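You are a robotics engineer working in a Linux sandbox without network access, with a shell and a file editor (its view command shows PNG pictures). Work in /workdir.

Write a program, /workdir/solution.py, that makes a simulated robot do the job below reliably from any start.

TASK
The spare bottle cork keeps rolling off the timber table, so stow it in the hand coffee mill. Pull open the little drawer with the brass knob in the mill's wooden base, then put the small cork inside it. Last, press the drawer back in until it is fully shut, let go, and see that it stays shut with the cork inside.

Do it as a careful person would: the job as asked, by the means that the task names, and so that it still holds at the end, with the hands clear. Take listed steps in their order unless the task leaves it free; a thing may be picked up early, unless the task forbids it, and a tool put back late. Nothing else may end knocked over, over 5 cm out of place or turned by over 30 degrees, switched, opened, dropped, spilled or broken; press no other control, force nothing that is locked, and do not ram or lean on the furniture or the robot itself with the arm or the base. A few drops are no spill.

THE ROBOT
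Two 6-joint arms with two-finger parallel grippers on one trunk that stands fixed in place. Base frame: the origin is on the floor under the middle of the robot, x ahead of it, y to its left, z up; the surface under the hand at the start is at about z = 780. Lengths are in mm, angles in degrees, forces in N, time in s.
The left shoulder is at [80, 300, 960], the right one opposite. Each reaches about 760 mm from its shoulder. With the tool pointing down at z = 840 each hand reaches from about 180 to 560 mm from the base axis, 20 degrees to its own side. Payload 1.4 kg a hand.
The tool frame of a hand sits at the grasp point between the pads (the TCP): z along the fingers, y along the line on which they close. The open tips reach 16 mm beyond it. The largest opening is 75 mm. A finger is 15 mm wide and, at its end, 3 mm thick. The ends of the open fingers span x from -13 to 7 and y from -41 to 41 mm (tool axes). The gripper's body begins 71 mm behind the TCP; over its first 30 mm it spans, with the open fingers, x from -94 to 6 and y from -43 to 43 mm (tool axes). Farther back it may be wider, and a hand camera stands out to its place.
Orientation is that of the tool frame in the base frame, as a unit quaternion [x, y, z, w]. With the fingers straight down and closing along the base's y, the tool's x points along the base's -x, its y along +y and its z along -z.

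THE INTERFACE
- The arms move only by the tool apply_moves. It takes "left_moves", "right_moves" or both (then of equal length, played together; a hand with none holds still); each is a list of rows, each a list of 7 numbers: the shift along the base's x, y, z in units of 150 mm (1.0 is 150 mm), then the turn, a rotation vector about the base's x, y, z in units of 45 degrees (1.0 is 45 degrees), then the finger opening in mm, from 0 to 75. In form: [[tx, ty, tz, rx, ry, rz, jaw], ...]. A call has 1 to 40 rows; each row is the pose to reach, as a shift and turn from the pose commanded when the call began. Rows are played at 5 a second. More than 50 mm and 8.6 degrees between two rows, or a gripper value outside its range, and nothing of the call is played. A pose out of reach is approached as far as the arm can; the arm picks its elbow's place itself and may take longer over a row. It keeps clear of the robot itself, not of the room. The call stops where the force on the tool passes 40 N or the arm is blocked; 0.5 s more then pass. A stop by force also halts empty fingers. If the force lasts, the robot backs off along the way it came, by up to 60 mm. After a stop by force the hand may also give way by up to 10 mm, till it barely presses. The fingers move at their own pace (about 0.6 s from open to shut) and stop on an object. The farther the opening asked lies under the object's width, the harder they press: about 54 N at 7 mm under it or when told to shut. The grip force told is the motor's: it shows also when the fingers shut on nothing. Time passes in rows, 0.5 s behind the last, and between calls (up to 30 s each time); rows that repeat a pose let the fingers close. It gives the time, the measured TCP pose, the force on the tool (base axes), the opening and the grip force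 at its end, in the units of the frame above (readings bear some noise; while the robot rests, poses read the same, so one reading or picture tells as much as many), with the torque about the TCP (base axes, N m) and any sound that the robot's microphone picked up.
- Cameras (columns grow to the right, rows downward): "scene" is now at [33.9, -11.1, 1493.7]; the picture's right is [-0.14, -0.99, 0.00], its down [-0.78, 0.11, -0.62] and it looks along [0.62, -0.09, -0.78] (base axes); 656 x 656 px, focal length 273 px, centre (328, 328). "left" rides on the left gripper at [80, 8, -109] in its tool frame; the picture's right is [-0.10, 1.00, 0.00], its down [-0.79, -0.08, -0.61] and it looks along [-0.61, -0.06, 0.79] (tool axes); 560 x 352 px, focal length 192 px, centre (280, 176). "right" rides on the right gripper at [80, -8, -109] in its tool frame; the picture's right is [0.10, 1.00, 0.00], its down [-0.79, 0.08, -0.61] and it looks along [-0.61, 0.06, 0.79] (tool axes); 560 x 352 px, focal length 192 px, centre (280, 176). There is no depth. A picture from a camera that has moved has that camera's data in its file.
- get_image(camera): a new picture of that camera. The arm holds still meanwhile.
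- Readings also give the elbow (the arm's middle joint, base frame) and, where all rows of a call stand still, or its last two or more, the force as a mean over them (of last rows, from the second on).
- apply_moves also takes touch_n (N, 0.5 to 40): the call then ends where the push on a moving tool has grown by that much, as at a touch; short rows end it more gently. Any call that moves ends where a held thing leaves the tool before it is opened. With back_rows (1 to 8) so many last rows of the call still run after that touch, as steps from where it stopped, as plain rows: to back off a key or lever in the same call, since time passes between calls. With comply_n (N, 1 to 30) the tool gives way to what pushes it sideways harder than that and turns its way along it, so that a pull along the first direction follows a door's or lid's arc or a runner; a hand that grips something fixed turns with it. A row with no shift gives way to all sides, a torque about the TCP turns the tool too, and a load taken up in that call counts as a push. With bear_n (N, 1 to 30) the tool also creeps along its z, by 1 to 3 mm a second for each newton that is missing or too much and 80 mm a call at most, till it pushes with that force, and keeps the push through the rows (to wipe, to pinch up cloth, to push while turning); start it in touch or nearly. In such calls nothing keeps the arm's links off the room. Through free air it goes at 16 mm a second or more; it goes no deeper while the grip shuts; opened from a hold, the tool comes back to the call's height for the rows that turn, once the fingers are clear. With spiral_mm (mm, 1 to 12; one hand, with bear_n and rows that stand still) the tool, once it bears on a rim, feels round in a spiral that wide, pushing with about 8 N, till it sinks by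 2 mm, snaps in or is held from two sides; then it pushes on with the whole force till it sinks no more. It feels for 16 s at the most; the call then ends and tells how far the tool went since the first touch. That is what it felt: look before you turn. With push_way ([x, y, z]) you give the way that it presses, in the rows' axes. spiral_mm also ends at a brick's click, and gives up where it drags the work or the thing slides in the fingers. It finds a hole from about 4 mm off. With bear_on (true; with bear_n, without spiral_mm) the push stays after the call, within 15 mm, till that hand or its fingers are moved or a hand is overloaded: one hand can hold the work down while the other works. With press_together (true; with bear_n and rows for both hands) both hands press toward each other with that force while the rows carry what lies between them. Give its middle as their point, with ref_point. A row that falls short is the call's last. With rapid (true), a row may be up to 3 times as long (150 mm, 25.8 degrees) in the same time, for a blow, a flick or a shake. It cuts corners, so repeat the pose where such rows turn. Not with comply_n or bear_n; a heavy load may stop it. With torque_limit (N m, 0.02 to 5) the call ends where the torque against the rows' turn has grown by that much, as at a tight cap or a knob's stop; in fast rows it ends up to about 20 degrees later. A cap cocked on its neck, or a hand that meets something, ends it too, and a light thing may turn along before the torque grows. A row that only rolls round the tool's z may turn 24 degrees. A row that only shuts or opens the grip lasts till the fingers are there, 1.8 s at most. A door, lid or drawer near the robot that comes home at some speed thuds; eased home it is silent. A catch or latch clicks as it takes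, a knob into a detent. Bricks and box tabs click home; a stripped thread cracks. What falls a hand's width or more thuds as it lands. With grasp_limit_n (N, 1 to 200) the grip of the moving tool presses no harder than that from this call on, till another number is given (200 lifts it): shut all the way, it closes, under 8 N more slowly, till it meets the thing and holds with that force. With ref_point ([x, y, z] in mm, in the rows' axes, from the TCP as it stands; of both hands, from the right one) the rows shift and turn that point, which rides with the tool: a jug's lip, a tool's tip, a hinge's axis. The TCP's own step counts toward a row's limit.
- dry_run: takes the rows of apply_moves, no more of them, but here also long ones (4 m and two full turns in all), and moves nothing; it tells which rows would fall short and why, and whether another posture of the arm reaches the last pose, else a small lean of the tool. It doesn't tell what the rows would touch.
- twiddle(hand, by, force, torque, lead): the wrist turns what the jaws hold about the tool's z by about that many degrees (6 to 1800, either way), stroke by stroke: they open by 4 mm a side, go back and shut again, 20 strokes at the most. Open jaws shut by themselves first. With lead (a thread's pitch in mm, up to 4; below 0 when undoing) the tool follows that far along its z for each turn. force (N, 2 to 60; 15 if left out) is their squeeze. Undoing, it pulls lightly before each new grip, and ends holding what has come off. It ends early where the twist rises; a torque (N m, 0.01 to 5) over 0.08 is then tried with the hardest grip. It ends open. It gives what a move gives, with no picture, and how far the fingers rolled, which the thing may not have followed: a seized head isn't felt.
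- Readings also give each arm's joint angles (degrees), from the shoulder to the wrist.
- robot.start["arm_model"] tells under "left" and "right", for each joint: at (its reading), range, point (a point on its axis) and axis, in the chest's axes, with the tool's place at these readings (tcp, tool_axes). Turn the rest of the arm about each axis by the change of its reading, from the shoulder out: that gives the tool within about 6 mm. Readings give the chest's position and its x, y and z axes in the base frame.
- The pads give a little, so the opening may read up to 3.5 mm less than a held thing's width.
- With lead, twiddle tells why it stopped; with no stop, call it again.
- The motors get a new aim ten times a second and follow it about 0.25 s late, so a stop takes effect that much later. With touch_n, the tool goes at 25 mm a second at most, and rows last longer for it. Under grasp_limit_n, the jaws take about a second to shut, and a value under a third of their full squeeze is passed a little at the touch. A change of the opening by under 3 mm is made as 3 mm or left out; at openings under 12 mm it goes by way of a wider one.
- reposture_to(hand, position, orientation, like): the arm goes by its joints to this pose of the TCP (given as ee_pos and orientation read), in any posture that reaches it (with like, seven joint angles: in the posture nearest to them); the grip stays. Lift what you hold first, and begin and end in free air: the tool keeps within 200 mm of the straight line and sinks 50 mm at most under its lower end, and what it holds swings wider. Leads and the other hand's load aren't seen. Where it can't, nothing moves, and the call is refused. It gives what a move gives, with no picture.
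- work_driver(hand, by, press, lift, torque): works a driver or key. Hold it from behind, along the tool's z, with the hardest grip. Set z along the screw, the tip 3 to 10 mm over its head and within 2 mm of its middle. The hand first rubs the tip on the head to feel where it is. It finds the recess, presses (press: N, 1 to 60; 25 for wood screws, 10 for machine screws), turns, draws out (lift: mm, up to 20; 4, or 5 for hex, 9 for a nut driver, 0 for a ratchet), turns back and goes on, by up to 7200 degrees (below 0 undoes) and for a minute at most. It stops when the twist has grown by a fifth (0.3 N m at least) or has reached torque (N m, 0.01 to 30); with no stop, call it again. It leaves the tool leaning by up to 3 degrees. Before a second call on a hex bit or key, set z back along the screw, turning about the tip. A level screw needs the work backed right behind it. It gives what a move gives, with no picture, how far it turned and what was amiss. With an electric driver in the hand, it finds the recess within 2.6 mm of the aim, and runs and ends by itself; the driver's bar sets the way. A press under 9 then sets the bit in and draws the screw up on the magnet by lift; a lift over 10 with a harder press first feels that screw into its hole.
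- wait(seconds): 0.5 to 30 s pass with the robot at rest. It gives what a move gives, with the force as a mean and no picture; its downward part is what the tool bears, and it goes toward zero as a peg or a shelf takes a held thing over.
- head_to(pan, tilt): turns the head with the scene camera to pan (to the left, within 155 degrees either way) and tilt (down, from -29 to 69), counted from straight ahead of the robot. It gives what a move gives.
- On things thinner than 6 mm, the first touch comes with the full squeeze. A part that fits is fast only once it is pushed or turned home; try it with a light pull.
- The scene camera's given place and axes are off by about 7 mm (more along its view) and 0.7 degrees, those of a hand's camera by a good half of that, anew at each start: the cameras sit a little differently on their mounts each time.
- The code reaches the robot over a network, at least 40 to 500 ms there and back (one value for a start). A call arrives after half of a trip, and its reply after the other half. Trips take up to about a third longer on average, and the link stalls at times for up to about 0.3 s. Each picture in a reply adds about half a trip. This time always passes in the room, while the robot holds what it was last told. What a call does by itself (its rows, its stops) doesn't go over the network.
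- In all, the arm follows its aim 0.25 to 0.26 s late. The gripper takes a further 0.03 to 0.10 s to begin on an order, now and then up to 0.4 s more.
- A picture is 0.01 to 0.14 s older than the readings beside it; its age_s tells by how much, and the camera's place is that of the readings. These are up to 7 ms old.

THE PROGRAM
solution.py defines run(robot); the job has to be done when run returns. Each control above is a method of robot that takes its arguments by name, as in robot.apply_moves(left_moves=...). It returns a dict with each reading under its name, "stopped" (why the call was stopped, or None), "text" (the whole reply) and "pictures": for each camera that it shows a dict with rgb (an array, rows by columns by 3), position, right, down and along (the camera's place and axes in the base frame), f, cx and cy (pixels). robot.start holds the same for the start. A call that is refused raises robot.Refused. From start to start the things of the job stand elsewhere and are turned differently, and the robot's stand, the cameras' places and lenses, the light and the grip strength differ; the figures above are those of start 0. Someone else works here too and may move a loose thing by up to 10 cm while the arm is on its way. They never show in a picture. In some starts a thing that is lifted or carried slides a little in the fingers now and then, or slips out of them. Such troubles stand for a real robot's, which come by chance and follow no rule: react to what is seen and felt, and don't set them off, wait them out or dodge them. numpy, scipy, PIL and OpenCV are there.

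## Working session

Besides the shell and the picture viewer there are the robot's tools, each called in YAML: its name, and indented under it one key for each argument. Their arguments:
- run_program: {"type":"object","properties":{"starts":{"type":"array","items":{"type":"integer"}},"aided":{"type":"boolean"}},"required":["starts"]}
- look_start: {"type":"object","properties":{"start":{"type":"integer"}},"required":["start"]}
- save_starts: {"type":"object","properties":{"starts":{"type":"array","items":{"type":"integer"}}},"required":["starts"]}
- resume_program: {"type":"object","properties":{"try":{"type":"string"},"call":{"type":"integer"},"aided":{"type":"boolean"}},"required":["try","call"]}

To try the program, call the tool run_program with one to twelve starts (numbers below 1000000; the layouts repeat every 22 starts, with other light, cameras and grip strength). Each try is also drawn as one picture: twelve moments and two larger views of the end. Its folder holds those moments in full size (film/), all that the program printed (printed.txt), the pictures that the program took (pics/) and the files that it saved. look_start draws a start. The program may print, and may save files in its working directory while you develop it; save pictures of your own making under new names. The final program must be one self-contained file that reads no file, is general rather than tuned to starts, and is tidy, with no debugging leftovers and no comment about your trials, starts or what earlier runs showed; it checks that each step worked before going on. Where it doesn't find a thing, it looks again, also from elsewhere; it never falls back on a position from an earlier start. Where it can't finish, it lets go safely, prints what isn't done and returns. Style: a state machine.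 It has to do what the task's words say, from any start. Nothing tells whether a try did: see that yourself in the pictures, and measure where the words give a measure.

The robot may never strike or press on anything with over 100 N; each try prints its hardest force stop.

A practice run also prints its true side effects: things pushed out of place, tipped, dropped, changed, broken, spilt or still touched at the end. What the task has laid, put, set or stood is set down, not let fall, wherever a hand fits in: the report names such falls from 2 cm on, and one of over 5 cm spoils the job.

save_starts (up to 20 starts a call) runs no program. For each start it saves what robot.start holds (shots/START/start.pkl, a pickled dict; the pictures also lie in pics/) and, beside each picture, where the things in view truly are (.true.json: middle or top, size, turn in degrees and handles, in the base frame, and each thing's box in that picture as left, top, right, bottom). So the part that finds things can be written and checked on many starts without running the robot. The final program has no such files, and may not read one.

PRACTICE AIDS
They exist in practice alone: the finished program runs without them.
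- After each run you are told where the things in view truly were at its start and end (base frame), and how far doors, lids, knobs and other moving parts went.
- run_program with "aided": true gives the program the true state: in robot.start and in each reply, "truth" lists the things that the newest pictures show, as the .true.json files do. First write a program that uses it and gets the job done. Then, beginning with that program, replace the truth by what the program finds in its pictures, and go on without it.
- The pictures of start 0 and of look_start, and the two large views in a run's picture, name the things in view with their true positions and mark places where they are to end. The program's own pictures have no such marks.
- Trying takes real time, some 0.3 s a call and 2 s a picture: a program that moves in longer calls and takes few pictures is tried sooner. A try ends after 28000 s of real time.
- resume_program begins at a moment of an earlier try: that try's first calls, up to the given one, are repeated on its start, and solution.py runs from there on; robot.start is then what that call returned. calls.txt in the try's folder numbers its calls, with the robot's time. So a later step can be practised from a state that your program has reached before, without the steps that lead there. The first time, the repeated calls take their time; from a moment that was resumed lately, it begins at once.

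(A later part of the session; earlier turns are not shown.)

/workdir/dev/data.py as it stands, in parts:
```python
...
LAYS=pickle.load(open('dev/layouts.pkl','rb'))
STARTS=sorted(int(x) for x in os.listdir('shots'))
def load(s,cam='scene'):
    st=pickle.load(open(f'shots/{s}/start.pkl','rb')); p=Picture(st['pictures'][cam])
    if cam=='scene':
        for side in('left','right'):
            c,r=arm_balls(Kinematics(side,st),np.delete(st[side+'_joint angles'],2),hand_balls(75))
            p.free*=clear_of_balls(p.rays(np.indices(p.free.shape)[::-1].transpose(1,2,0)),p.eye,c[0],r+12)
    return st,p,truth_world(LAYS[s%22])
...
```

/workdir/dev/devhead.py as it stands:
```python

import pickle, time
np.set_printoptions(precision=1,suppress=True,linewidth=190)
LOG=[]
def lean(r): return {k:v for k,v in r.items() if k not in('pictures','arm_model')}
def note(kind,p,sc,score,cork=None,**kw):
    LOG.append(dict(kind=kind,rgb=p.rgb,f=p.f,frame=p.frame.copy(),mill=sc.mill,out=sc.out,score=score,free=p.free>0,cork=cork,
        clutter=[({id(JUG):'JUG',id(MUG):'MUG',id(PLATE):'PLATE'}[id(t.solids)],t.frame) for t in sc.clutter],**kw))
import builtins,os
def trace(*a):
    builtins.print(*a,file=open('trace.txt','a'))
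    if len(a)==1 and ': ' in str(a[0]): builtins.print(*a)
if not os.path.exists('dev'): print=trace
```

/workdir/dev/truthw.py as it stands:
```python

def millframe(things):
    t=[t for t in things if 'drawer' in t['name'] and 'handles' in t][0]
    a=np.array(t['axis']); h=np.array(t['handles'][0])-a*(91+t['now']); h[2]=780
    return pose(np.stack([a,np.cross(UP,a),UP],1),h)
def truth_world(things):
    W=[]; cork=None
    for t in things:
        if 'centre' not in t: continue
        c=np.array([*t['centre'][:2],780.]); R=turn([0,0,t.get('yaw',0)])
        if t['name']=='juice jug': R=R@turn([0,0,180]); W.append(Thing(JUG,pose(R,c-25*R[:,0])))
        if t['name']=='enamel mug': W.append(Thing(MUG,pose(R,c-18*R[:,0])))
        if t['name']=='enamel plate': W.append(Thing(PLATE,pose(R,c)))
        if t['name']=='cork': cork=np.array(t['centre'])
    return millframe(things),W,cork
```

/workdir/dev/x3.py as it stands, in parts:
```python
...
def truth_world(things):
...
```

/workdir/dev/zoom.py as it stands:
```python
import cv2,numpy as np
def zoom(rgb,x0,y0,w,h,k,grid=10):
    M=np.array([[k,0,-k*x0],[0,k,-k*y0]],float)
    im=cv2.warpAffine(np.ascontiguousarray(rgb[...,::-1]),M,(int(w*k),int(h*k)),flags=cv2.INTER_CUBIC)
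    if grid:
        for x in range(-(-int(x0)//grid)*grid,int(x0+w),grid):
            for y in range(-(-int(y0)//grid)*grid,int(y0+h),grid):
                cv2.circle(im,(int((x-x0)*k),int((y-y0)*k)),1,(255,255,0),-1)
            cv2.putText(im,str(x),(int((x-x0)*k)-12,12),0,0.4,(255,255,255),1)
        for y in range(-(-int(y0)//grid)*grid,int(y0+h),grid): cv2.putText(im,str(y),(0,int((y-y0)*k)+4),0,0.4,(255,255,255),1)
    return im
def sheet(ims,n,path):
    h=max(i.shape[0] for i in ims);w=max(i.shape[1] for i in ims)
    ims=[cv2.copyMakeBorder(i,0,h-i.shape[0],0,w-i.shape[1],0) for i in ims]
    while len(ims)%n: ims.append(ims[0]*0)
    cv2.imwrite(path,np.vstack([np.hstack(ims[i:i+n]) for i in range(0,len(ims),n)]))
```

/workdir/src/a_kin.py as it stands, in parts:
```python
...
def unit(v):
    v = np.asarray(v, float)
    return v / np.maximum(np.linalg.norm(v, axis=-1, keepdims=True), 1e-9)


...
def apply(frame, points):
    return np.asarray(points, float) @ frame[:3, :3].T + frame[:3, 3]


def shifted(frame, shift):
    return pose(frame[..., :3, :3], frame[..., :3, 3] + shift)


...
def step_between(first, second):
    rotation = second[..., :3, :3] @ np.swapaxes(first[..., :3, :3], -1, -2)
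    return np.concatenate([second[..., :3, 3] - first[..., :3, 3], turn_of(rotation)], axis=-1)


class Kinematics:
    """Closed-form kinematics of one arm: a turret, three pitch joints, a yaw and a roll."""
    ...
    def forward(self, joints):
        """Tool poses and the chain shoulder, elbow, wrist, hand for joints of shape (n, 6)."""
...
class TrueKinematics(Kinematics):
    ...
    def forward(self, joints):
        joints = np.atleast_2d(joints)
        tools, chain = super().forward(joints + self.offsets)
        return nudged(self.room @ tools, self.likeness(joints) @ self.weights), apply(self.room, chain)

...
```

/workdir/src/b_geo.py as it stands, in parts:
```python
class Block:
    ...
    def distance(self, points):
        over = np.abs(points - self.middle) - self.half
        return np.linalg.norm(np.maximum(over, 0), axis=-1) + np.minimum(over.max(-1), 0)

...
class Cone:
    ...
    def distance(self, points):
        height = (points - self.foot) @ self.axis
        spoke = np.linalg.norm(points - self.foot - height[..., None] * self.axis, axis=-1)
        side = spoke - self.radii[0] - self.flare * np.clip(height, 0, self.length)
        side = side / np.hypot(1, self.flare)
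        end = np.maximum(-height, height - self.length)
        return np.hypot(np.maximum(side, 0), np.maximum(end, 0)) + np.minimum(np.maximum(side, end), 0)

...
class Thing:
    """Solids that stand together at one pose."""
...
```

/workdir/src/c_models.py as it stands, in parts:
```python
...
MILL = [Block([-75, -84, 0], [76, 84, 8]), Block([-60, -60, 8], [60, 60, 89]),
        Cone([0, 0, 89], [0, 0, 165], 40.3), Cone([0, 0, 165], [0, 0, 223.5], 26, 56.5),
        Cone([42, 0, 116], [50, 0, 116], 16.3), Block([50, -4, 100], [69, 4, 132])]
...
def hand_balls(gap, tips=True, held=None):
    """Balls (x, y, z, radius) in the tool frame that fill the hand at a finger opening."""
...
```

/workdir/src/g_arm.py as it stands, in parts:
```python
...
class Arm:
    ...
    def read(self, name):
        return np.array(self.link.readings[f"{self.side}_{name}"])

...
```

run_program:
  starts: [7,8,11,15,16,18,19,21,22,32,45]

```text
start 7: the program ran to its end; ended at 182 s after 81 calls; force stops 0; side effects: none; picture: runs/014_start7/film.png
truly, at the start (base frame, mm): coffee mill drawer middle [630.0, 220.0, 818.0], slid to 0.0 (shut 0.0, open 85.0); cork middle [516.0, 137.0, 795.0], turned 3.0 degrees; juice jug middle [390.0, 228.0, 865.0], turned 90.0 degrees; enamel mug middle [526.0, -191.0, 820.0], turned -104.0 degrees; enamel mug middle [411.0, -48.0, 820.0], turned -126.0 degrees; coffee mill grind screw middle [630.0, 197.0, 896.0], turned to -0.0 degrees (shut 0.0, open 120.0); orange half middle [708.0, -123.0, 804.0], turned 0.0 degrees; coffee mill crank middle [709.0, 250.0, 957.0], turned to -0.0 degrees (shut 0.0, open 360.0); enamel plate middle [730.0, -85.0, 789.0], turned 0.0 degrees; orange half middle [708.0, -47.0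, 804.0], turned 0.0 degrees; orange half middle [774.0, -85.0, 804.0], turned 0.0 degrees
truly, at the end (base frame, mm): coffee mill drawer middle [630.0, 220.0, 818.0], slid to 0.0 (shut 0.0, open 85.0); juice jug middle [390.0, 228.0, 865.0], turned 90.0 degrees
truly, parts that move: coffee mill drawer slides from 0 (shut) to 85 (open) mm: 0 at the start, 0 to 85 on the way, 0 at the end; coffee mill grind screw turns from 0 (shut) to 120 (open) degrees: -0 at the start, -0 to -0 on the way, -0 at the end; coffee mill crank turns from 0 (shut) to 360 (open) degrees: -0 at the start, -0 to -0 on the way, -0 at the end; citrus press ram slides from 0 (shut) to 60 (open) mm: -0 at the start, -0 to -0 on the way, -0 at the end

start 8: the program ran to its end; ended at 182 s after 84 calls; force stops 0; side effects: none; picture: runs/014_start8/film.png
truly, at the start (base frame, mm): coffee mill drawer middle [630.0, 220.0, 818.0], slid to 0.0 (shut 0.0, open 85.0); cork middle [587.0, -70.0, 795.0], turned -152.0 degrees; coffee mill drawer top [630.0, 242.0, 798.0], turned 0.0 degrees; enamel mug middle [526.0, -252.0, 820.0], turned -104.0 degrees; juice jug middle [390.0, 228.0, 865.0], turned 90.0 degrees; enamel mug middle [411.0, -109.0, 820.0], turned -126.0 degrees; coffee mill grind screw middle [630.0, 197.0, 896.0], turned to -0.0 degrees (shut 0.0, open 120.0); orange half middle [708.0, -184.0, 804.0], turned 0.0 degrees; coffee mill crank middle [709.0, 250.0, 957.0], turned to -0.0 degrees (shut 0.0, open 360.0); orange half middle [708.0, -108.0, 804.0], turned 0.0 degrees; enamel plate middle [730.0, -146.0, 789.0], turned 0.0 degrees; orange half middle [774.0, -146.0, 804.0], turned 0.0 degrees
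truly, at the end (base frame, mm): coffee mill drawer middle [630.0, 220.0, 818.0], slid to 0.0 (shut 0.0, open 85.0); juice jug middle [390.0, 228.0, 865.0], turned 90.0 degrees
truly, parts that move: coffee mill drawer slides from 0 (shut) to 85 (open) mm: 0 at the start, 0 to 82.3 on the way, 0 at the end; coffee mill grind screw turns from 0 (shut) to 120 (open) degrees: -0 at the start, -0 to -0 on the way, -0 at the end; coffee mill crank turns from 0 (shut) to 360 (open) degrees: -0 at the start, -0 to -0 on the way, -0 at the end; citrus press ram slides from 0 (shut) to 60 (open) mm: -0 at the start, -0 to -0 on the way, -0 at the end; citrus press lever turns from 0 (shut) to 100 (open) degrees: -0 at the start, -0 to -0 on the way, -0 at the end

start 11: the program ran to its end; ended at 210 s after 102 calls; force stops 0; side effects: none; picture: runs/014_start11/film.png
truly, at the start (base frame, mm): coffee mill drawer middle [630.0, 220.0, 818.0], slid to 0.0 (shut 0.0, open 85.0); cork middle [515.0, -74.0, 795.0], turned 163.0 degrees; enamel mug middle [526.0, -261.0, 820.0], turned -104.0 degrees; juice jug middle [390.0, 228.0, 865.0], turned 90.0 degrees; enamel mug middle [411.0, -118.0, 820.0], turned -126.0 degrees; coffee mill grind screw middle [630.0, 197.0, 896.0], turned to -0.0 degrees (shut 0.0, open 120.0); orange half middle [708.0, -193.0, 804.0], turned 0.0 degrees; coffee mill crank middle [709.0, 250.0, 957.0], turned to -0.0 degrees (shut 0.0, open 360.0); orange half middle [708.0, -117.0, 804.0], turned 0.0 degrees; enamel plate middle [730.0, -155.0, 789.0], turned 0.0 degrees; orange half middle [774.0, -155.0, 804.0], turned 0.0 degrees
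truly, at the end (base frame, mm): coffee mill drawer middle [630.0, 220.0, 818.0], slid to 0.0 (shut 0.0, open 85.0); juice jug middle [390.0, 228.0, 865.0], turned 90.0 degrees
truly, parts that move: coffee mill drawer slides from 0 (shut) to 85 (open) mm: 0 at the start, 0 to 85 on the way, 0 at the end; coffee mill grind screw turns from 0 (shut) to 120 (open) degrees: -0 at the start, -0 to -0 on the way, -0 at the end; coffee mill crank turns from 0 (shut) to 360 (open) degrees: -0 at the start, -0 to -0 on the way, -0 at the end; citrus press ram slides from 0 (shut) to 60 (open) mm: -0 at the start, -0 to -0 on the way, -0 at the end; citrus press lever turns from 0 (shut) to 100 (open) degrees: -0 at the start, -0 to -0 on the way, -0 at the end

start 15: the program ran to its end; ended at 254 s after 105 calls; force stops 0; side effects: none; picture: runs/014_start15/film.png
truly, at the start (base frame, mm): coffee mill drawer middle [630.0, 220.0, 818.0], slid to 0.0 (shut 0.0, open 85.0); cork middle [588.0, -137.0, 795.0], turned 2.0 degrees; enamel mug middle [526.0, -239.0, 820.0], turned -104.0 degrees; juice jug middle [390.0, 228.0, 865.0], turned 90.0 degrees; enamel mug middle [411.0, -96.0, 820.0], turned -126.0 degrees; coffee mill grind screw middle [630.0, 197.0, 896.0], turned to -0.0 degrees (shut 0.0, open 120.0); orange half middle [708.0, -171.0, 804.0], turned 0.0 degrees; coffee mill crank middle [709.0, 250.0, 957.0], turned to -0.0 degrees (shut 0.0, open 360.0); orange half middle [708.0, -95.0, 804.0], turned 0.0 degrees; enamel plate middle [730.0, -133.0, 789.0], turned 0.0 degrees; orange half middle [774.0, -133.0, 804.0], turned 0.0 degrees
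truly, at the end (base frame, mm): coffee mill drawer middle [630.0, 220.0, 818.0], slid to 0.0 (shut 0.0, open 85.0); juice jug middle [390.0, 228.0, 865.0], turned 90.0 degrees; enamel mug middle [526.0, -239.0, 820.0], turned -104.0 degrees
truly, parts that move: coffee mill drawer slides from 0 (shut) to 85 (open) mm: 0 at the start, 0 to 85 on the way, 0 at the end; coffee mill grind screw turns from 0 (shut) to 120 (open) degrees: -0 at the start, -0 to -0 on the way, -0 at the end; coffee mill crank turns from 0 (shut) to 360 (open) degrees: -0 at the start, -0 to -0 on the way, -0 at the end; citrus press ram slides from 0 (shut) to 60 (open) mm: -0 at the start, -0 to -0 on the way, -0 at the end; citrus press lever turns from 0 (shut) to 100 (open) degrees: -0 at the start, -0 to -0 on the way, -0 at the end

start 16: the program ran to its end; ended at 219 s after 98 calls; force stops 0; side effects: none; picture: runs/014_start16/film.png
truly, at the start (base frame, mm): coffee mill drawer middle [580.0, 270.0, 818.0], slid to 0.0 (shut 0.0, open 85.0); cork middle [587.0, 109.0, 795.0], turned -128.0 degrees; juice jug middle [340.0, 278.0, 865.0], turned 90.0 degrees; coffee mill grind screw middle [580.0, 247.0, 896.0], turned to -0.0 degrees (shut 0.0, open 120.0); enamel mug middle [476.0, -146.0, 820.0], turned -104.0 degrees; coffee mill crank middle [659.0, 300.0, 957.0], turned to -0.0 degrees (shut 0.0, open 360.0); enamel mug middle [361.0, -3.0, 820.0], turned -126.0 degrees; orange half middle [658.0, -78.0, 804.0], turned 0.0 degrees; enamel plate middle [680.0, -40.0, 789.0], turned 0.0 degrees; orange half middle [658.0, -2.0, 804.0], turned 0.0 degrees; orange half middle [724.0, -40.0, 804.0], turned 0.0 degrees
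truly, at the end (base frame, mm): coffee mill drawer middle [580.0, 270.0, 818.0], slid to 0.0 (shut 0.0, open 85.0); juice jug middle [340.0, 278.0, 865.0], turned 90.0 degrees; coffee mill crank middle [659.0, 300.0, 957.0], turned to -0.0 degrees (shut 0.0, open 360.0); coffee mill grind screw middle [580.0, 247.0, 896.0], turned to -0.0 degrees (shut 0.0, open 120.0)
truly, parts that move: coffee mill drawer slides from 0 (shut) to 85 (open) mm: 0 at the start, 0 to 85 on the way, 0 at the end; coffee mill grind screw turns from 0 (shut) to 120 (open) degrees: -0 at the start, -0 to -0 on the way, -0 at the end; coffee mill crank turns from 0 (shut) to 360 (open) degrees: -0 at the start, -0 to -0 on the way, -0 at the end; citrus press ram slides from 0 (shut) to 60 (open) mm: -0 at the start, -0 to -0 on the way, -0 at the end; citrus press lever turns from 0 (shut) to 100 (open) degrees: -0 at the start, -0 to -0 on the way, -0 at the end

start 18: the program ran to its end; ended at 213 s after 84 calls; force stops 0; side effects: none; picture: runs/014_start18/film.png
truly, at the start (base frame, mm): coffee mill drawer middle [630.0, 170.0, 818.0], slid to 0.0 (shut 0.0, open 85.0); cork middle [528.0, -20.0, 795.0], turned -83.0 degrees; coffee mill drawer top [630.0, 192.0, 798.0], turned 0.0 degrees; enamel mug middle [526.0, -265.0, 820.0], turned -104.0 degrees; juice jug middle [390.0, 178.0, 865.0], turned 90.0 degrees; enamel mug middle [411.0, -122.0, 820.0], turned -126.0 degrees; coffee mill grind screw middle [630.0, 147.0, 896.0], turned to -0.0 degrees (shut 0.0, open 120.0); coffee mill crank middle [709.0, 200.0, 957.0], turned to -0.0 degrees (shut 0.0, open 360.0); orange half middle [708.0, -197.0, 804.0], turned 0.0 degrees; orange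 half middle [708.0, -121.0, 804.0], turned 0.0 degrees; enamel plate middle [730.0, -159.0, 789.0], turned 0.0 degrees; orange half middle [774.0, -159.0, 804.0], turned 0.0 degrees
truly, at the end (base frame, mm): coffee mill drawer middle [630.0, 170.0, 818.0], slid to 0.0 (shut 0.0, open 85.0); juice jug middle [390.0, 178.0, 865.0], turned 90.0 degrees; enamel mug middle [526.0, -265.0, 820.0], turned -104.0 degrees
truly, parts that move: coffee mill drawer slides from 0 (shut) to 85 (open) mm: 0 at the start, 0 to 85 on the way, 0 at the end; coffee mill grind screw turns from 0 (shut) to 120 (open) degrees: -0 at the start, -0 to -0 on the way, -0 at the end; coffee mill crank turns from 0 (shut) to 360 (open) degrees: -0 at the start, -0 to -0 on the way, -0 at the end; citrus press ram slides from 0 (shut) to 60 (open) mm: -0 at the start, -0 to -0 on the way, -0 at the end

start 19: the program ran to its end; ended at 243 s after 112 calls; force stops 0; side effects: none; picture: runs/014_start19/film.png
truly, at the start (base frame, mm): coffee mill drawer middle [580.0, 270.0, 818.0], slid to 0.0 (shut 0.0, open 85.0); cork middle [530.0, 97.0, 795.0], turned -77.0 degrees; juice jug middle [340.0, 278.0, 865.0], turned 90.0 degrees; enamel mug middle [476.0, -235.0, 820.0], turned -104.0 degrees; coffee mill grind screw middle [580.0, 247.0, 896.0], turned to -0.0 degrees (shut 0.0, open 120.0); enamel mug middle [361.0, -92.0, 820.0], turned -126.0 degrees; coffee mill crank middle [659.0, 300.0, 957.0], turned to -0.0 degrees (shut 0.0, open 360.0); orange half middle [658.0, -167.0, 804.0], turned 0.0 degrees; orange half middle [658.0, -91.0, 804.0], turned 0.0 degrees; enamel plate middle [680.0, -129.0, 789.0], turned 0.0 degrees; orange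 half middle [724.0, -129.0, 804.0], turned 0.0 degrees
truly, at the end (base frame, mm): coffee mill drawer middle [580.0, 270.0, 818.0], slid to 0.0 (shut 0.0, open 85.0); juice jug middle [340.0, 278.0, 865.0], turned 90.0 degrees
truly, parts that move: coffee mill drawer slides from 0 (shut) to 85 (open) mm: 0 at the start, 0 to 85 on the way, 0 at the end; coffee mill grind screw turns from 0 (shut) to 120 (open) degrees: -0 at the start, -0 to -0 on the way, -0 at the end; coffee mill crank turns from 0 (shut) to 360 (open) degrees: -0 at the start, -0 to -0 on the way, -0 at the end; citrus press ram slides from 0 (shut) to 60 (open) mm: -0 at the start, -0 to -0 on the way, -0 at the end; citrus press lever turns from 0 (shut) to 100 (open) degrees: -0 at the start, -0 to -0 on the way, -0 at the end

start 21: the program ran to its end; ended at 198 s after 92 calls; force stops 0; side effects: none; picture: runs/014_start21/film.png
truly, at the start (base frame, mm): coffee mill drawer middle [630.0, 270.0, 818.0], slid to 0.0 (shut 0.0, open 85.0); cork middle [469.0, 131.0, 795.0], turned -136.0 degrees; enamel mug middle [526.0, -232.0, 820.0], turned -104.0 degrees; enamel mug middle [411.0, -89.0, 820.0], turned -126.0 degrees; juice jug middle [390.0, 278.0, 865.0], turned 90.0 degrees; orange half middle [708.0, -164.0, 804.0], turned 0.0 degrees; orange half middle [708.0, -88.0, 804.0], turned 0.0 degrees; enamel plate middle [730.0, -126.0, 789.0], turned 0.0 degrees; orange half middle [774.0, -126.0, 804.0], turned 0.0 degrees
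truly, at the end (base frame, mm): coffee mill drawer middle [630.0, 270.0, 818.0], slid to 0.0 (shut 0.0, open 85.0); juice jug middle [390.0, 278.0, 865.0], turned 90.0 degrees
truly, parts that move: coffee mill drawer slides from 0 (shut) to 85 (open) mm: 0 at the start, 0 to 81.9 on the way, 0 at the end; coffee mill grind screw turns from 0 (shut) to 120 (open) degrees: -0 at the start, -0 to -0 on the way, -0 at the end; coffee mill crank turns from 0 (shut) to 360 (open) degrees: -0 at the start, -0 to -0 on the way, -0 at the end; citrus press ram slides from 0 (shut) to 60 (open) mm: -0 at the start, -0 to -0 on the way, -0 at the end; citrus press lever turns from 0 (shut) to 100 (open) degrees: -0 at the start, -0 to -0 on the way, -0 at the end

start 22: the program ran to its end; ended at 230 s after 102 calls; force stops 0; side effects: none; picture: runs/014_start22/film.png
truly, at the start (base frame, mm): coffee mill drawer middle [630.0, 120.0, 818.0], slid to 0.0 (shut 0.0, open 85.0); cork middle [471.0, 43.0, 795.0], turned -64.0 degrees; coffee mill drawer top [630.0, 142.0, 798.0], turned 0.0 degrees; enamel mug middle [451.0, -226.0, 820.0], turned -104.0 degrees; juice jug middle [390.0, 128.0, 865.0], turned 90.0 degrees; enamel mug middle [336.0, -83.0, 820.0], turned -126.0 degrees; orange half middle [633.0, -158.0, 804.0], turned 0.0 degrees; coffee mill grind screw middle [630.0, 97.0, 896.0], turned to -0.0 degrees (shut 0.0, open 120.0); enamel plate middle [655.0, -120.0, 789.0], turned 0.0 degrees; orange half middle [633.0, -82.0, 804.0], turned 0.0 degrees; coffee mill crank middle [709.0, 150.0, 957.0], turned to -0.0 degrees (shut 0.0, open 360.0); orange half middle [699.0, -120.0, 804.0], turned 0.0 degrees
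truly, at the end (base frame, mm): coffee mill drawer middle [630.0, 120.0, 818.0], slid to 0.0 (shut 0.0, open 85.0); enamel mug middle [451.0, -226.0, 820.0], turned -104.0 degrees
truly, parts that move: coffee mill drawer slides from 0 (shut) to 85 (open) mm: 0 at the start, 0 to 85 on the way, 0 at the end; coffee mill grind screw turns from 0 (shut) to 120 (open) degrees: -0 at the start, -0 to -0 on the way, -0 at the end; coffee mill crank turns from 0 (shut) to 360 (open) degrees: -0 at the start, -0 to -0 on the way, -0 at the end; citrus press ram slides from 0 (shut) to 60 (open) mm: -0 at the start, -0 to -0 on the way, -0 at the end

start 32: the program ran to its end; ended at 229 s after 98 calls; force stops 0; side effects: none; picture: runs/014_start32/film.png
truly, at the start (base frame, mm): coffee mill drawer middle [270.0, -680.0, 818.0], slid to 0.0 (shut 0.0, open 85.0); juice jug middle [278.0, -440.0, 865.0], turned 0.0 degrees; coffee mill grind screw middle [247.0, -680.0, 896.0], turned to -0.0 degrees (shut 0.0, open 120.0)
truly, at the end (base frame, mm): coffee mill drawer middle [270.0, -680.0, 818.0], slid to 0.0 (shut 0.0, open 85.0); coffee mill grind screw middle [247.0, -680.0, 896.0], turned to -0.0 degrees (shut 0.0, open 120.0); coffee mill crank middle [300.0, -759.0, 957.0], turned to -0.0 degrees (shut 0.0, open 360.0); juice jug middle [278.0, -440.0, 865.0], turned 0.0 degrees; citrus press ram middle [270.0, -970.0, 1006.0], slid to -0.0 (shut 0.0, open 60.0); enamel mug middle [-48.0, -461.0, 820.0], turned 144.0 degrees
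truly, parts that move: coffee mill drawer slides from 0 (shut) to 85 (open) mm: 0 at the start, 0 to 85 on the way, 0 at the end; coffee mill grind screw turns from 0 (shut) to 120 (open) degrees: -0 at the start, -0 to -0 on the way, -0 at the end; coffee mill crank turns from 0 (shut) to 360 (open) degrees: -0 at the start, -0 to -0 on the way, -0 at the end; citrus press ram slides from 0 (shut) to 60 (open) mm: -0 at the start, -0 to -0 on the way, -0 at the end; citrus press lever turns from 0 (shut) to 100 (open) degrees: -0 at the start, -0 to -0 on the way, -0 at the end
raise_arms: the right arm was held back
raise_arms: the right arm was held back

start 45: the program ran to its end; ended at 246 s after 104 calls; force stops 0; side effects: none; picture: runs/014_start45/film.png
truly, at the start (base frame, mm): coffee mill drawer middle [580.0, 170.0, 818.0], slid to 0.0 (shut 0.0, open 85.0); cork middle [483.0, 71.0, 795.0], turned -107.0 degrees; coffee mill drawer top [580.0, 192.0, 798.0], turned 0.0 degrees; enamel mug middle [476.0, -273.0, 820.0], turned -104.0 degrees; juice jug middle [340.0, 178.0, 865.0], turned 90.0 degrees; enamel mug middle [361.0, -130.0, 820.0], turned -126.0 degrees; coffee mill grind screw middle [580.0, 147.0, 896.0], turned to -0.0 degrees (shut 0.0, open 120.0); coffee mill crank middle [659.0, 200.0, 957.0], turned to -0.0 degrees (shut 0.0, open 360.0); orange half middle [658.0, -205.0, 804.0], turned 0.0 degrees; orange half middle [658.0, -129.0, 804.0], turned 0.0 degrees; enamel plate middle [680.0, -167.0, 789.0], turned 0.0 degrees; orange half middle [724.0, -167.0, 804.0], turned 0.0 degrees
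truly, at the end (base frame, mm): coffee mill drawer middle [580.0, 89.0, 818.0], slid to 81.3 (shut 0.0, open 85.0); cork middle [572.0, 117.0, 813.0], turned 166.0 degrees; coffee mill drawer top [580.0, 111.0, 798.0], turned 0.0 degrees; enamel mug middle [476.0, -273.0, 820.0], turned -104.0 degrees; juice jug middle [340.0, 178.0, 865.0], turned 90.0 degrees
truly, parts that move: coffee mill drawer slides from 0 (shut) to 85 (open) mm: 0 at the start, 0 to 81.3 on the way, 81.3 at the end; coffee mill grind screw turns from 0 (shut) to 120 (open) degrees: -0 at the start, -0 to -0 on the way, -0 at the end; coffee mill crank turns from 0 (shut) to 360 (open) degrees: -0 at the start, -0 to -0 on the way, -0 at the end; citrus press ram slides from 0 (shut) to 60 (open) mm: -0 at the start, -0 to -0 on the way, -0 at the end; citrus press lever turns from 0 (shut) to 100 (open) degrees: -0 at the start, -0 to -0 on the way, -0 at the end
stow_cork: the left arm was held back
look_in_drawer: the left arm was held back
look_in_drawer: the left arm was held back
look_in_drawer: the left arm was held back
look_in_drawer: the left arm was held back
look_in_drawer: the left arm was held back
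look_in_drawer: the left arm was held back
look_in_drawer: the left arm was held back
look_in_drawer: the left arm was held back
look_in_drawer: the left arm was held back
look_in_drawer: the left arm was held back
look_in_drawer: the left arm was held back
look_in_drawer: the left arm was held back
retire: the left arm was held back
Not done: the cork is not in the drawer.
Not done: the drawer is not seen to be shut.
```

```bash
cd /workdir && sed -n '/== STOW_CORK/,$p' runs/014_start45/trace.txt | head -40; head -20 runs/014_start32/trace.txt; grep -h "tray change" runs/014*/trace.txt | cut -c13-17 | tr '\n' ' '
```

```text
== STOW_CORK 164.0 30
   plan left stowing -0.9 [ 32.5   8.5 -64.   86.2  -9.6  28.6  11.5] [ 25.2  58.8  57.8  41.7 108.3  -8.4]
   route room 31.0 14.0 14.0
fix 0.5 [ 1.2  4.1 -3.7 -0.1 -0.4  0.3]
   line err [-0.5  3.4  0.3 -0.  -0.   0.2]
   line err [-0.9 -1.1  5.4  0.2 -0.4  0. ]
   line err [-0.3 -0.4 -0.9  0.2  0.1 -0.2]
   line err [-1.4  1.6 -5.6  0.3  0.7  0.3]
   line err [-2.9  1.2 -5.2  0.3  0.6 -0.1]
   line err [-5.7  1.6 -2.5  0.5  1.5  0.3]
   line err [-4.9  3.  -2.1  0.3  1.4 -0.2]
   line err [-5.7  0.3 -2.1  0.6  1.2 -0.1]
stow_cork: the left arm was held back
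== RECOVER 195.8 33
== CHOOSE 195.8 33
== LOOK_IN_DRAWER 195.8 33
   route room 10.0 10.0 60.0
look_in_drawer: the left arm was held back
== RECOVER 201.8 34
== CHOOSE 201.8 34
== LOOK_IN_DRAWER 201.8 34
   route room 53.0 51.0 60.0
look_in_drawer: the left arm was held back
== RECOVER 205.1 34
== CHOOSE 205.1 34
== LOOK_IN_DRAWER 205.1 34
   route room 56.0 50.0 60.0
look_in_drawer: the left arm was held back
== RECOVER 208.3 34
== CHOOSE 208.3 34
== LOOK_IN_DRAWER 208.3 34
   route room 56.0 51.0 60.0
look_in_drawer: the left arm was held back
== RECOVER 211.7 34
== CHOOSE 211.7 34
== LOOK_IN_DRAWER 211.7 34
   route room 61.0 52.0 60.0
look_in_drawer: the left arm was held back
== RECOVER 214.7 34
== CHOOSE 214.7 34
left mount 0.7962958442067765 [  75.9   11.6 -109.3]
right mount 0.7231644901127807 [  76.3  -10.8 -106.7]
== RAISE_ARMS 0.0 1
raise_arms: the right arm was held back
== RECOVER 11.4 1
== CHOOSE 11.4 1
== RAISE_ARMS 11.4 1
raise_arms: the right arm was held back
== RECOVER 14.8 1
== CHOOSE 14.8 1
== RAISE_ARMS 14.8 1
== SURVEY 22.3 1
   route room 65.0 65.0 65.0
   route room 65.0 65.0 65.0
   route room 66.0 65.0 65.0
   route room 65.0 65.0 65.0
mill [ 312.2 -685.5  780. ] [ -0.   -0.  179.6]
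clutter [(2, np.float64(19.0), [-82.0, -777.0], 86), (2, np.float64(170.0), [313.0, -439.0], -176), (2, np.float64(80.0), [23.0, -1007.0], 68), (2, np.float64(80.0), [-86.0, -1121.0], -44), (2, np.float64(80.0), [-174.0, -582.0], 164)]
cork candidates [(0.55, [75.0, -565.0], 1), (0.18, [-3.0, -700.0], 1), (0.15, [-200.0, -656.0], 1)]
   plan left knob_grasp -232.8 [25.6  6.4 -0.   1. ] [78.7 84.2 13.8 55.7 91.2 79.5]
0.928 0.853 0.791 0.922 1.021 1.033 0.844 0.667 0.848 1.059 
```

View /workdir/runs/014_start45/film.png

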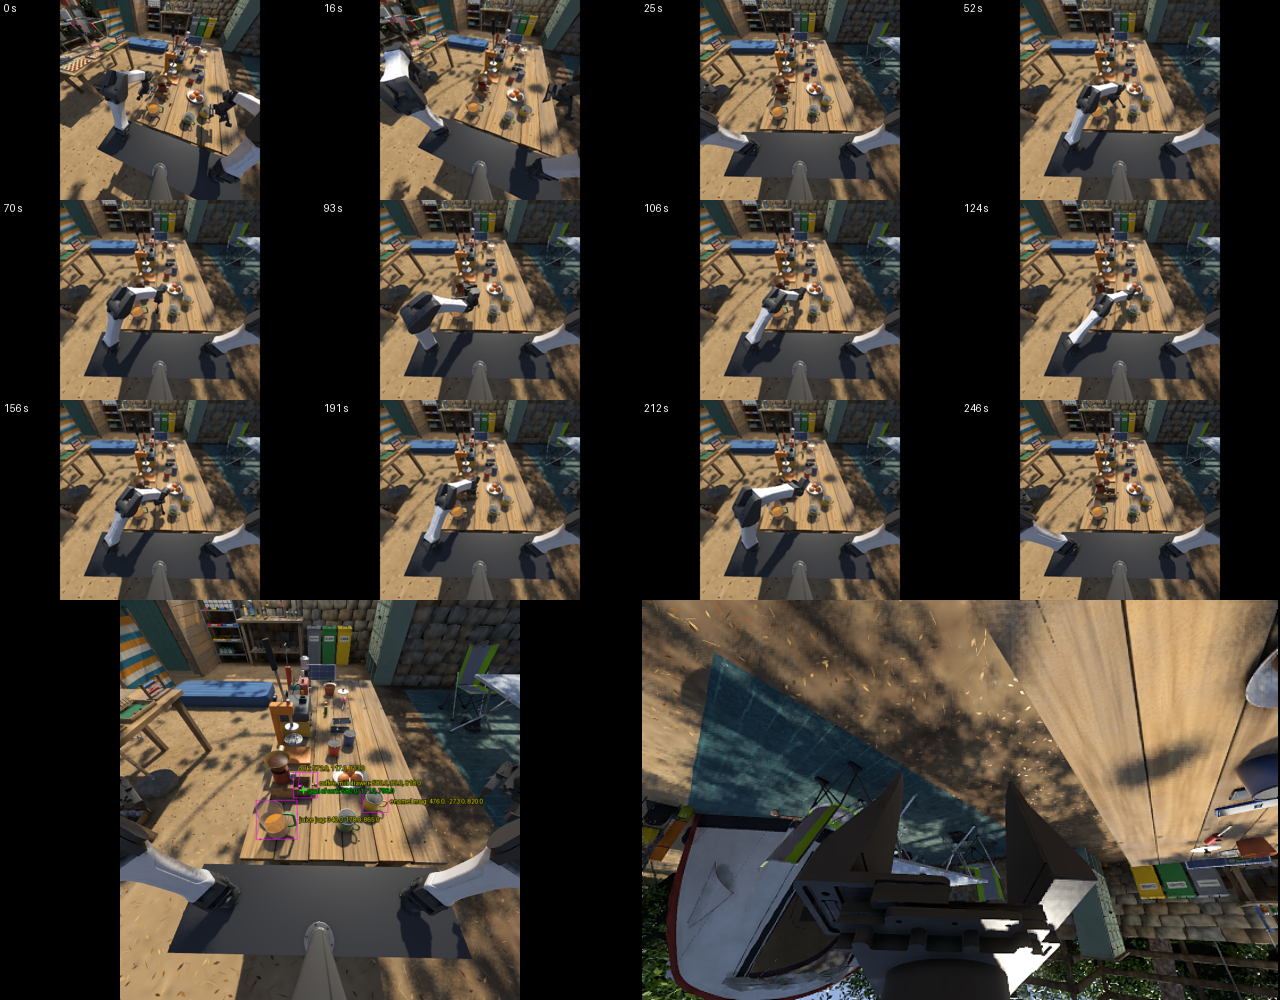

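```bash
cd /workdir && cat > dev/moves.py <<'EOF'
import sys,pickle,glob,numpy as np
np.set_printoptions(precision=1,suppress=True,linewidth=200)
L=[e for e in pickle.load(open(glob.glob('runs/'+sys.argv[1])[0]+'/log.pkl','rb')) if e['kind']=='move']
a,b=map(float,sys.argv[2:4])
for e in L:
    r=e['read']
    if a<=r['time_s']<=b:
        s=e['side']; print(r['time_s'],s[0],e['aim'],e['joints']-e['aim'],r[s+'_wrist_force'],r[s+'_finger_gap'],r.get('sound',''))
        if len(sys.argv)>4: print('     ',[l for l in r['text'].split('\n') if not l.startswith(('left_','right_','chest','head','time'))])
EOF
python dev/moves.py 014_start45 176 222 t; python dev/moves.py 014_start32 0 22 t
```

```text
177.2 l [ 30.3  53.5  51.6  54.3 110.6  -3.5] [-0.3  0.7  0.6 -0.5 -0.5 -0.1] [0.1, -0.6, -0.9] 19.2 
      ["left joints allow a turn about the tool's z of: [110.0, -120.0]"]
181.0 l [ 25.4  59.9  57.2  42.6 107.9  -8.5] [ 0.2 -1.6 -0.3  0.   0.3  0.1] [0.0, -0.7, 3.4] 19.4 
      ["left joints allow a turn about the tool's z of: [110.0, -130.0]"]
182.4 l [ 25.4  59.9  56.1  43.4 108.4  -7.9] [ 0.2 -1.  -0.3 -0.1 -0.  -0.2] [3.9, -3.7, 1.8] 19.4 
      ["left joints allow a turn about the tool's z of: [110.0, -130.0]"]
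183.8 l [ 25.4  59.9  57.2  42.6 108.2  -8.5] [ 0.1 -1.2 -0.2 -1.4  0.1 -0.1] [0.1, -1.6, 2.7] 19.4 
      ["left joints allow a turn about the tool's z of: [110.0, -130.0]"]
185.5 l [ 25.7  59.9  56.1  43.4 108.3  -7.9] [ 0.  -0.7  0.1 -1.5  0.5 -0.1] [-8.1, 4.5, 1.0] 19.4 
      ["left joints allow a turn about the tool's z of: [110.0, -130.0]"]
187.0 l [ 25.4  58.9  57.2  43.4 107.9  -8.5] [-0.1  0.1 -0.8 -1.5  0.3  0.2] [2.1, -2.2, 1.8] 19.4 
      ["left joints allow a turn about the tool's z of: [110.0, -130.0]"]
188.5 l [ 25.7  58.7  57.2  43.4 108.2  -8.1] [-0.2  0.4 -1.  -1.2  0.2  0.2] [3.5, -0.2, 1.3] 19.4 
      ["left joints allow a turn about the tool's z of: [110.0, -130.0]"]
190.6 l [ 25.7  58.7  56.8  42.6 108.2  -8.1] [-0.2  0.3 -0.6 -0.3  0.6 -0.2] [2.2, -1.7, 0.7] 28.4 
      ["left joints allow a turn about the tool's z of: [110.0, -130.0]"]
194.3 l [ 31.8  52.8  48.3  58.8 111.3  -2. ] [-0.3  1.   3.   2.5 -0.1 -0.1] [0.1, 1.6, -2.0] 28.4 
      ["left joints allow a turn about the tool's z of: [120.0, -120.0]"]
195.8 l [ 31.5  53.9  51.3  61.3 111.2  -2.1] [-0.1  0.   1.8  2.7 -0.2  0. ] [3.3, -3.2, 0.7] 28.4 
      ["left joints allow a turn about the tool's z of: [120.0, -120.0]"]
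200.6 l [ 36.9  30.3  71.2  37.3 119.1 -93.1] [ 1.7 -2.   8.6 -4.3  6.1  0.8] [3.0, -2.4, 0.7] 50.4 
      ["left joints allow a turn about the tool's z of: [20.0, -210.0]"]
201.8 l [ 38.6  28.3  79.8  33.  125.2 -92.4] [ 1.5 -1.1  7.2 -3.1  5.5  0.6] [6.4, -6.8, 0.2] 50.4 
      ["left joints allow a turn about the tool's z of: [20.0, -210.0]"]
203.7 l [ 36.5  32.1  70.1  38.1 118.3 -93.1] [ 1.9 -3.6 10.3 -5.6  6.5  0.3] [-4.8, 3.2, -2.3] 50.4 
      ["left joints allow a turn about the tool's z of: [20.0, -210.0]"]
205.1 l [ 38.4  28.5  80.4  32.4 124.7 -92.8] [ 1.4 -0.5  7.  -3.3  5.8  0.6] [6.4, -6.3, 0.8] 50.4 
      ["left joints allow a turn about the tool's z of: [20.0, -210.0]"]
206.9 l [ 36.5  32.1  70.1  38.1 118.3 -93.1] [ 2.  -3.2  9.8 -5.3  6.8  0.6] [-3.7, 3.1, -2.0] 50.4 
      ["left joints allow a turn about the tool's z of: [20.0, -210.0]"]
208.3 l [ 38.5  28.9  79.8  32.7 125.1 -92.6] [ 1.6 -0.5  7.1 -3.9  6.   0.6] [6.9, -5.5, 0.6] 50.4 
      ["left joints allow a turn about the tool's z of: [20.0, -210.0]"]
210.2 l [ 36.5  32.1  70.1  38.1 118.3 -93.1] [ 2.1 -3.3 10.5 -5.6  6.9  0.5] [-4.4, 2.8, -1.8] 50.4 
      ["left joints allow a turn about the tool's z of: [20.0, -210.0]"]
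211.7 l [ 38.6  28.8  80.6  32.4 125.2 -92.6] [ 1.7 -0.6  7.6 -3.8  5.8  0.8] [2.9, -0.1, -0.2] 50.4 
      ["left joints allow a turn about the tool's z of: [20.0, -210.0]"]
213.5 l [ 36.5  32.1  70.1  38.1 118.3 -93.1] [ 2.  -3.3 10.5 -6.1  6.5  0.5] [-4.1, 3.0, -1.5] 50.4 
      ["left joints allow a turn about the tool's z of: [20.0, -210.0]"]
214.7 l [ 38.5  28.8  80.6  32.  124.8 -92.6] [ 1.9 -0.7  7.3 -3.6  6.1  0.6] [5.5, -5.4, -0.3] 50.4 
      ["left joints allow a turn about the tool's z of: [20.0, -210.0]"]
216.6 l [ 36.5  32.1  70.1  38.1 118.3 -93.1] [ 2.  -2.9  9.  -5.2  6.8  0.7] [-3.8, 2.5, -1.2] 50.4 
      ["left joints allow a turn about the tool's z of: [20.0, -210.0]"]
217.9 l [ 38.5  29.2  79.1  32.9 125.1 -92.5] [ 1.4 -0.5  6.7 -3.4  5.8  0.3] [7.7, -5.6, 1.3] 50.4 
      ["left joints allow a turn about the tool's z of: [20.0, -210.0]"]
219.8 l [ 36.5  32.1  70.1  38.1 118.3 -93.1] [ 2.1 -3.2  9.8 -5.1  6.8  1.1] [-4.1, 3.1, -1.6] 50.4 
      ["left joints allow a turn about the tool's z of: [20.0, -210.0]"]
221.1 l [ 38.6  28.9  79.9  33.  125.1 -92.1] [ 1.5 -1.1  7.4 -3.3  6.   0.6] [6.9, -5.9, 0.4] 50.4 
      ["left joints allow a turn about the tool's z of: [20.0, -210.0]"]
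1.6 l [ -0.9 -43.1 161.1  22.6  89.1 -15.9] [-0.2 -0.8  0.9  0.7  0.1 -0.2] [-2.4, -1.1, -0.5] 75.0 
      ["left joints allow a turn about the tool's z of: [90.0, 0.0]"]
5.1 l [ -0.9 -38.7 118.4  62.6  89.1 -15.9] [ 0.5 -0.2 -0.1 -0.7  0.2  0.5] [-0.8, -0.1, -1.8] 75.0 
      ["left joints allow a turn about the tool's z of: [110.0, -150.0]"]
7.5 l [-0.6 10.9 74.5 70.4 90.4  0.3] [ 0.1 -0.1 -0.3 -0.1  0.4 -0.2] [-4.1, 0.1, -3.0] 75.0 
      ["left joints allow a turn about the tool's z of: [120.0, -120.0]"]
9.0 r [ -0.9 -44.1 161.9  22.5  89.3 -16.5] [ 0.4 -0.1  0.8  0.2  0.4  0.2] [-2.7, 2.0, -2.2] 75.0 
      ["right joints allow a turn about the tool's z of: [0.0, -90.0]"]
10.0 r [ -0.7 -39.2 119.1  62.   89.3 -16.5] [  0.1  -6.7  40.9 -36.1   0.1   0.1] [1.1, -0.2, -1.4] 75.0 
      ["right hand out of reach, approached as far as the arm can: row 1 (row 1: the arm would meet the robot's body; short by 4.0 mm and 0.0 degrees)", "right joints allow a turn about the tool's z of: [0.0, -90.0]"]
11.4 r [ -0.6 -45.9 160.   25.9  89.4 -16.3] [ -0.1  11.7   9.2 -21.7   0.   -0.1] [-1.6, 0.3, 4.7] 75.0 
      ["right hand out of reach, approached as far as the arm can: row 3 (row 3: the arm would meet the robot's body; short by 28.0 mm and 0.0 degrees)", "right joints allow a turn about the tool's z of: [0.0, -60.0]"]
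12.7 l [-0.6  9.1 75.5 69.6 89.6 -0.2] [-0.1  0.9 -1.   0.2  0.1  0.1] [5.2, 0.1, 2.6] 75.0 
      ["left joints allow a turn about the tool's z of: [120.0, -120.0]"]
13.7 r [ -0.6 -37.  116.7  60.2  89.4 -16.3] [ -0.2   2.8  52.5 -56.1   0.   -0.1] [-0.2, 1.0, 3.1] 75.0 
      ["right hand out of reach, approached as far as the arm can: row 1 (row 1: the arm would meet the robot's body; short by 16.0 mm and 1.0 degrees)", "right joints allow a turn about the tool's z of: [0.0, -60.0]"]
14.8 r [ -0.8 -34.2 169.2   4.1  89.5 -16.4] [0. 0. 0. 0. 0. 0.] [-1.3, 1.9, 3.4] 75.0 
      ["right hand out of reach, approached as far as the arm can: row 1 (row 1: the arm would meet the robot's body; short by 29.0 mm and 0.0 degrees)", "right joints allow a turn about the tool's z of: [0.0, -60.0]"]
16.0 l [-0.6  9.1 75.5 69.7 90.4  0.2] [-0.   0.8 -0.6  0.2 -0.1 -0.2] [0.8, -0.3, -0.5] 75.0 
      ["left joints allow a turn about the tool's z of: [120.0, -120.0]"]
20.0 r [ -0.8 -37.  116.7  60.2  89.5 -16.4] [ 0.1 -0.4  1.  -0.5  0.1  0.2] [-1.5, 1.3, -3.3] 75.0 
      ["right joints allow a turn about the tool's z of: [150.0, -110.0]"]
```

```bash
cd /workdir && cat > dev/t31.py <<'EOF'
exec(open('dev/show.py').read().split("if __name__")[0])
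st=pickle.load(open('shots/45/start.pkl','rb'))
for d in sorted(glob.glob('runs/014*')):
  L=[e for e in pickle.load(open(d+'/log.pkl','rb')) if e['kind']=='move']; E=[]
  for e in L:
    r=e['read']; s=e['side']; k=Kinematics(s,st); err=step_between(*k.forward([e['aim'],e['joints']])[0]); E.append(err)
    if d.endswith('45') and 160<r['time_s']<206: print(r['time_s'],err,r[s+'_joint angles'],r[s+'_ee_pos'],r['stopped'])
    if d.endswith('45') and r['time_s']==194.3: print(r['text'])
  print(d,np.array(E[-2:]).ravel())
EOF
python dev/t31.py; grep -n -E " 19[0-9]\.| 200\." runs/014_start45/calls.txt | cut -c1-400
```

```text
runs/014_start11 [-0.4  0.4  5.8  0.4 -0.4 -0.1  2.   0.1 -1.3 -0.3  0.7  0.7]
runs/014_start15 [ 2.7 -0.   5.1 -0.7 -0.6 -0.3  2.4 -1.5  2.   0.1 -0.2 -0.2]
runs/014_start16 [-0.8 -0.1  2.2 -0.6 -0.4  0.8 -1.5 -1.5  1.6  0.4  0.6  0. ]
runs/014_start18 [-0.1  2.2  2.3 -0.1  0.4 -0.2  4.2  0.7  2.1  0.6  0.2  0.2]
runs/014_start19 [-1.3  1.7 -4.2 -1.   0.5  0.7 -2.3 -0.7  4.4  0.8  0.6  0.5]
runs/014_start21 [-0.4  2.4  3.2  0.2 -0.4  0.6 -0.2 -2.3  0.7 -0.2 -0.4 -0. ]
runs/014_start22 [ 0.4 -0.1 -8.7  0.9  1.2 -0.2  1.5 -1.   0.  -0.1 -0.5 -0. ]
runs/014_start32 [-0.4  1.4  1.  -0.2 -0.6  0.6  0.7  1.4  3.4 -0.  -0.5 -0.3]
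161.8 [-0.3 -0.2  2.7 -0.5 -0.2  0.1] [38.6, 49.0, 0.0, 78.0, 42.1, 112.9, 51.0] [447.1, 33.2, 791.9] None
164.0 [ -4.7   3.4 -10.7   0.6   1.1   0.1] [38.6, 45.8, 0.0, 75.6, 47.9, 112.9, 51.0] [445.4, 34.6, 826.3] None
170.1 [ 0.9  3.   5.1 -0.5  0.1  0.4] [30.9, 53.9, 0.0, 49.2, 57.4, 110.7, -2.6] [537.3, 84.9, 887.6] None
173.8 [ 2.1 -5.1 10.5 -0.3 -1.1 -0. ] [30.4, 55.1, 0.0, 50.8, 54.5, 110.2, -3.7] [542.5, 86.8, 871.1] None
175.5 [ -0.1   0.8 -10.6   0.4   0.8   0.3] [29.9, 54.9, 0.0, 52.3, 53.4, 109.9, -3.9] [542.8, 91.2, 866.1] None
177.2 [-0.6  1.6 -9.2  0.   0.9 -0. ] [30.0, 54.3, 0.0, 52.0, 53.9, 110.2, -3.6] [542.3, 90.5, 872.3] None
181.0 [ 4.5 -3.9 16.4 -0.6 -1.9 -0. ] [25.6, 58.3, 0.0, 56.9, 42.6, 108.2, -8.4] [570.5, 119.4, 819.4] None
182.4 [ 3.6 -3.3 10.9 -0.6 -1.3 -0.3] [25.6, 58.9, 0.0, 55.9, 43.2, 108.3, -8.1] [571.9, 119.8, 819.1] None
183.8 [ 8.8 -4.3 12.8 -1.  -2.5 -0.1] [25.4, 58.8, 0.0, 56.9, 41.3, 108.3, -8.6] [574.9, 119.4, 816.0] None
185.5 [ 6.9 -1.9  7.6 -0.5 -2.   0.1] [25.7, 59.2, 0.0, 56.2, 42.0, 108.7, -8.0] [574.0, 118.1, 815.7] None
187.0 [ 9.3 -2.9  4.6 -0.8 -2.2  0.4] [25.3, 59.1, 0.0, 56.2, 42.1, 108.3, -8.2] [574.7, 120.7, 815.7] None
188.5 [ 8.4 -1.5  2.2 -0.7 -1.7  0.5] [25.5, 59.1, 0.0, 56.3, 42.1, 108.4, -7.9] [573.5, 119.4, 815.9] None
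190.6 [ 4.6  2.2  1.3  0.3 -0.8  0.3] [25.5, 59.0, 0.0, 56.2, 42.3, 108.9, -8.2] [574.5, 121.0, 817.8] None
194.3 [-18.9  15.  -24.5   3.4   5.7   0.2] [31.5, 53.8, 0.0, 51.5, 61.3, 111.1, -2.0] [515.1, 93.5, 876.8] None
time_s: 194.3
left_ee_pos: [515.1, 93.5, 876.8]
left_orientation: [0.261, 0.941, 0.147, 0.158]
left_wrist_force: [0.1, 1.6, -2.0]
left_torque: [0.06, -0.05, -0.01]
left_finger_gap: 28.4
left_grip_force: 0.1
left_joint angles: [31.5, 53.8, 0.0, 51.5, 61.3, 111.1, -2.0]
left_elbow: [259.0, 178.0, 1116.2]
right_ee_pos: [318.7, -561.4, 1061.6]
right_orientation: [0.373, 0.902, -0.086, 0.199]
right_wrist_force: [-0.6, 0.2, -0.8]
right_torque: [-0.07, 0.01, -0.05]
right_finger_gap: 75.0
right_grip_force: 0.1
right_joint angles: [-45.1, 10.1, 0.0, 75.7, 69.2, 90.3, -0.2]
right_elbow: [107.0, -346.8, 1219.9]
left joints allow a turn about the tool's z of: [120.0, -120.0]
chest position: [-0.1, -0.2, 960.1]
chest axes: [[1.0, 0.0, 0.0], [0.0, 1.0, 0.0], [0.0, 0.0, 1.0]]
head pan, tilt: [1.8, 54.9]
195.8 [-15.9  10.1  -8.5   2.2   4.    0.1] [31.4, 53.9, 0.0, 53.2, 64.0, 111.0, -2.1] [499.2, 103.6, 868.3] None
200.6 [-17.6   9.8 -20.    4.6  -1.1   2.7] [38.6, 28.3, 0.0, 79.9, 32.9, 125.2, -92.4] [544.1, 82.6, 1030.9] None
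201.8 [-17.4  10.2 -19.6   4.8  -0.6   2.2] [40.1, 27.2, 0.0, 87.1, 29.7, 130.7, -91.8] [526.7, 92.8, 1011.3] None
203.7 [-20.7  10.8 -13.1   4.4  -2.2   2.4] [38.4, 28.6, 0.0, 80.3, 32.5, 124.8, -92.8] [544.8, 82.5, 1025.4] None
205.1 [-16.3  10.5 -22.2   5.1  -0.6   2.4] [39.8, 28.0, 0.0, 87.4, 29.1, 130.4, -92.3] [528.5, 93.0, 1003.2] None
runs/014_start45 [-19.8   9.8 -14.8  -3.6   3.6  -2.4 -19.4   8.6 -17.5  -3.7   3.6  -1.6]
runs/014_start7 [ 1.8 -0.1  5.5 -0.9 -0.8  0.2 -0.2 -6.2  1.6 -0.1 -0.3 -0.2]
runs/014_start8 [-2.1 -0.4  4.3  0.5  0.1 -0.2  3.1 -0.9 -2.   0.2  0.1  0.3]
76:76 190.6 s apply_moves
77:77 194.3 s apply_moves
78:78 195.8 s apply_moves
79:79 200.6 s apply_moves
```

```bash
cd /workdir && cat > dev/t32.py <<'EOF'
exec(open('dev/data.py').read())
seen=set()
for s in STARTS:
    if s%22 in seen: continue
    seen.add(s%22); st=pickle.load(open(f'shots/{s}/start.pkl','rb')); M,W,c=truth_world(LAYS[s%22]); row=[]
    for side in('left','right'):
        k=Kinematics(side,st); q=np.delete(st[side+'_joint angles'],2); T=k.forward(q)[0][0]; cam=apply(T,[80,0,-109]); o=unit((T[:3,3]-k.base)*[1,1,0]); r=(cam-k.base)@o
        b=hand_balls(75); cl=[min((t.distance(apply(shifted(T,max(d-r,0)*o),b[:,:3]))-b[:,3]).min() for t in W+[Thing(MILL,M)]) for d in (-99,80,100)]
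        if r<140: row.append((side,T[:3,3].round().tolist(),round(r),np.round(cl).tolist()))
    if row: print(s%22,row)
EOF
python dev/t32.py
```

```text
10 [('left', [244.0, 312.0, 876.0], 57, [621.0, 621.0, 622.0]), ('right', [243.0, -313.0, 875.0], 56, [44.0, 34.0, 25.0])]
```

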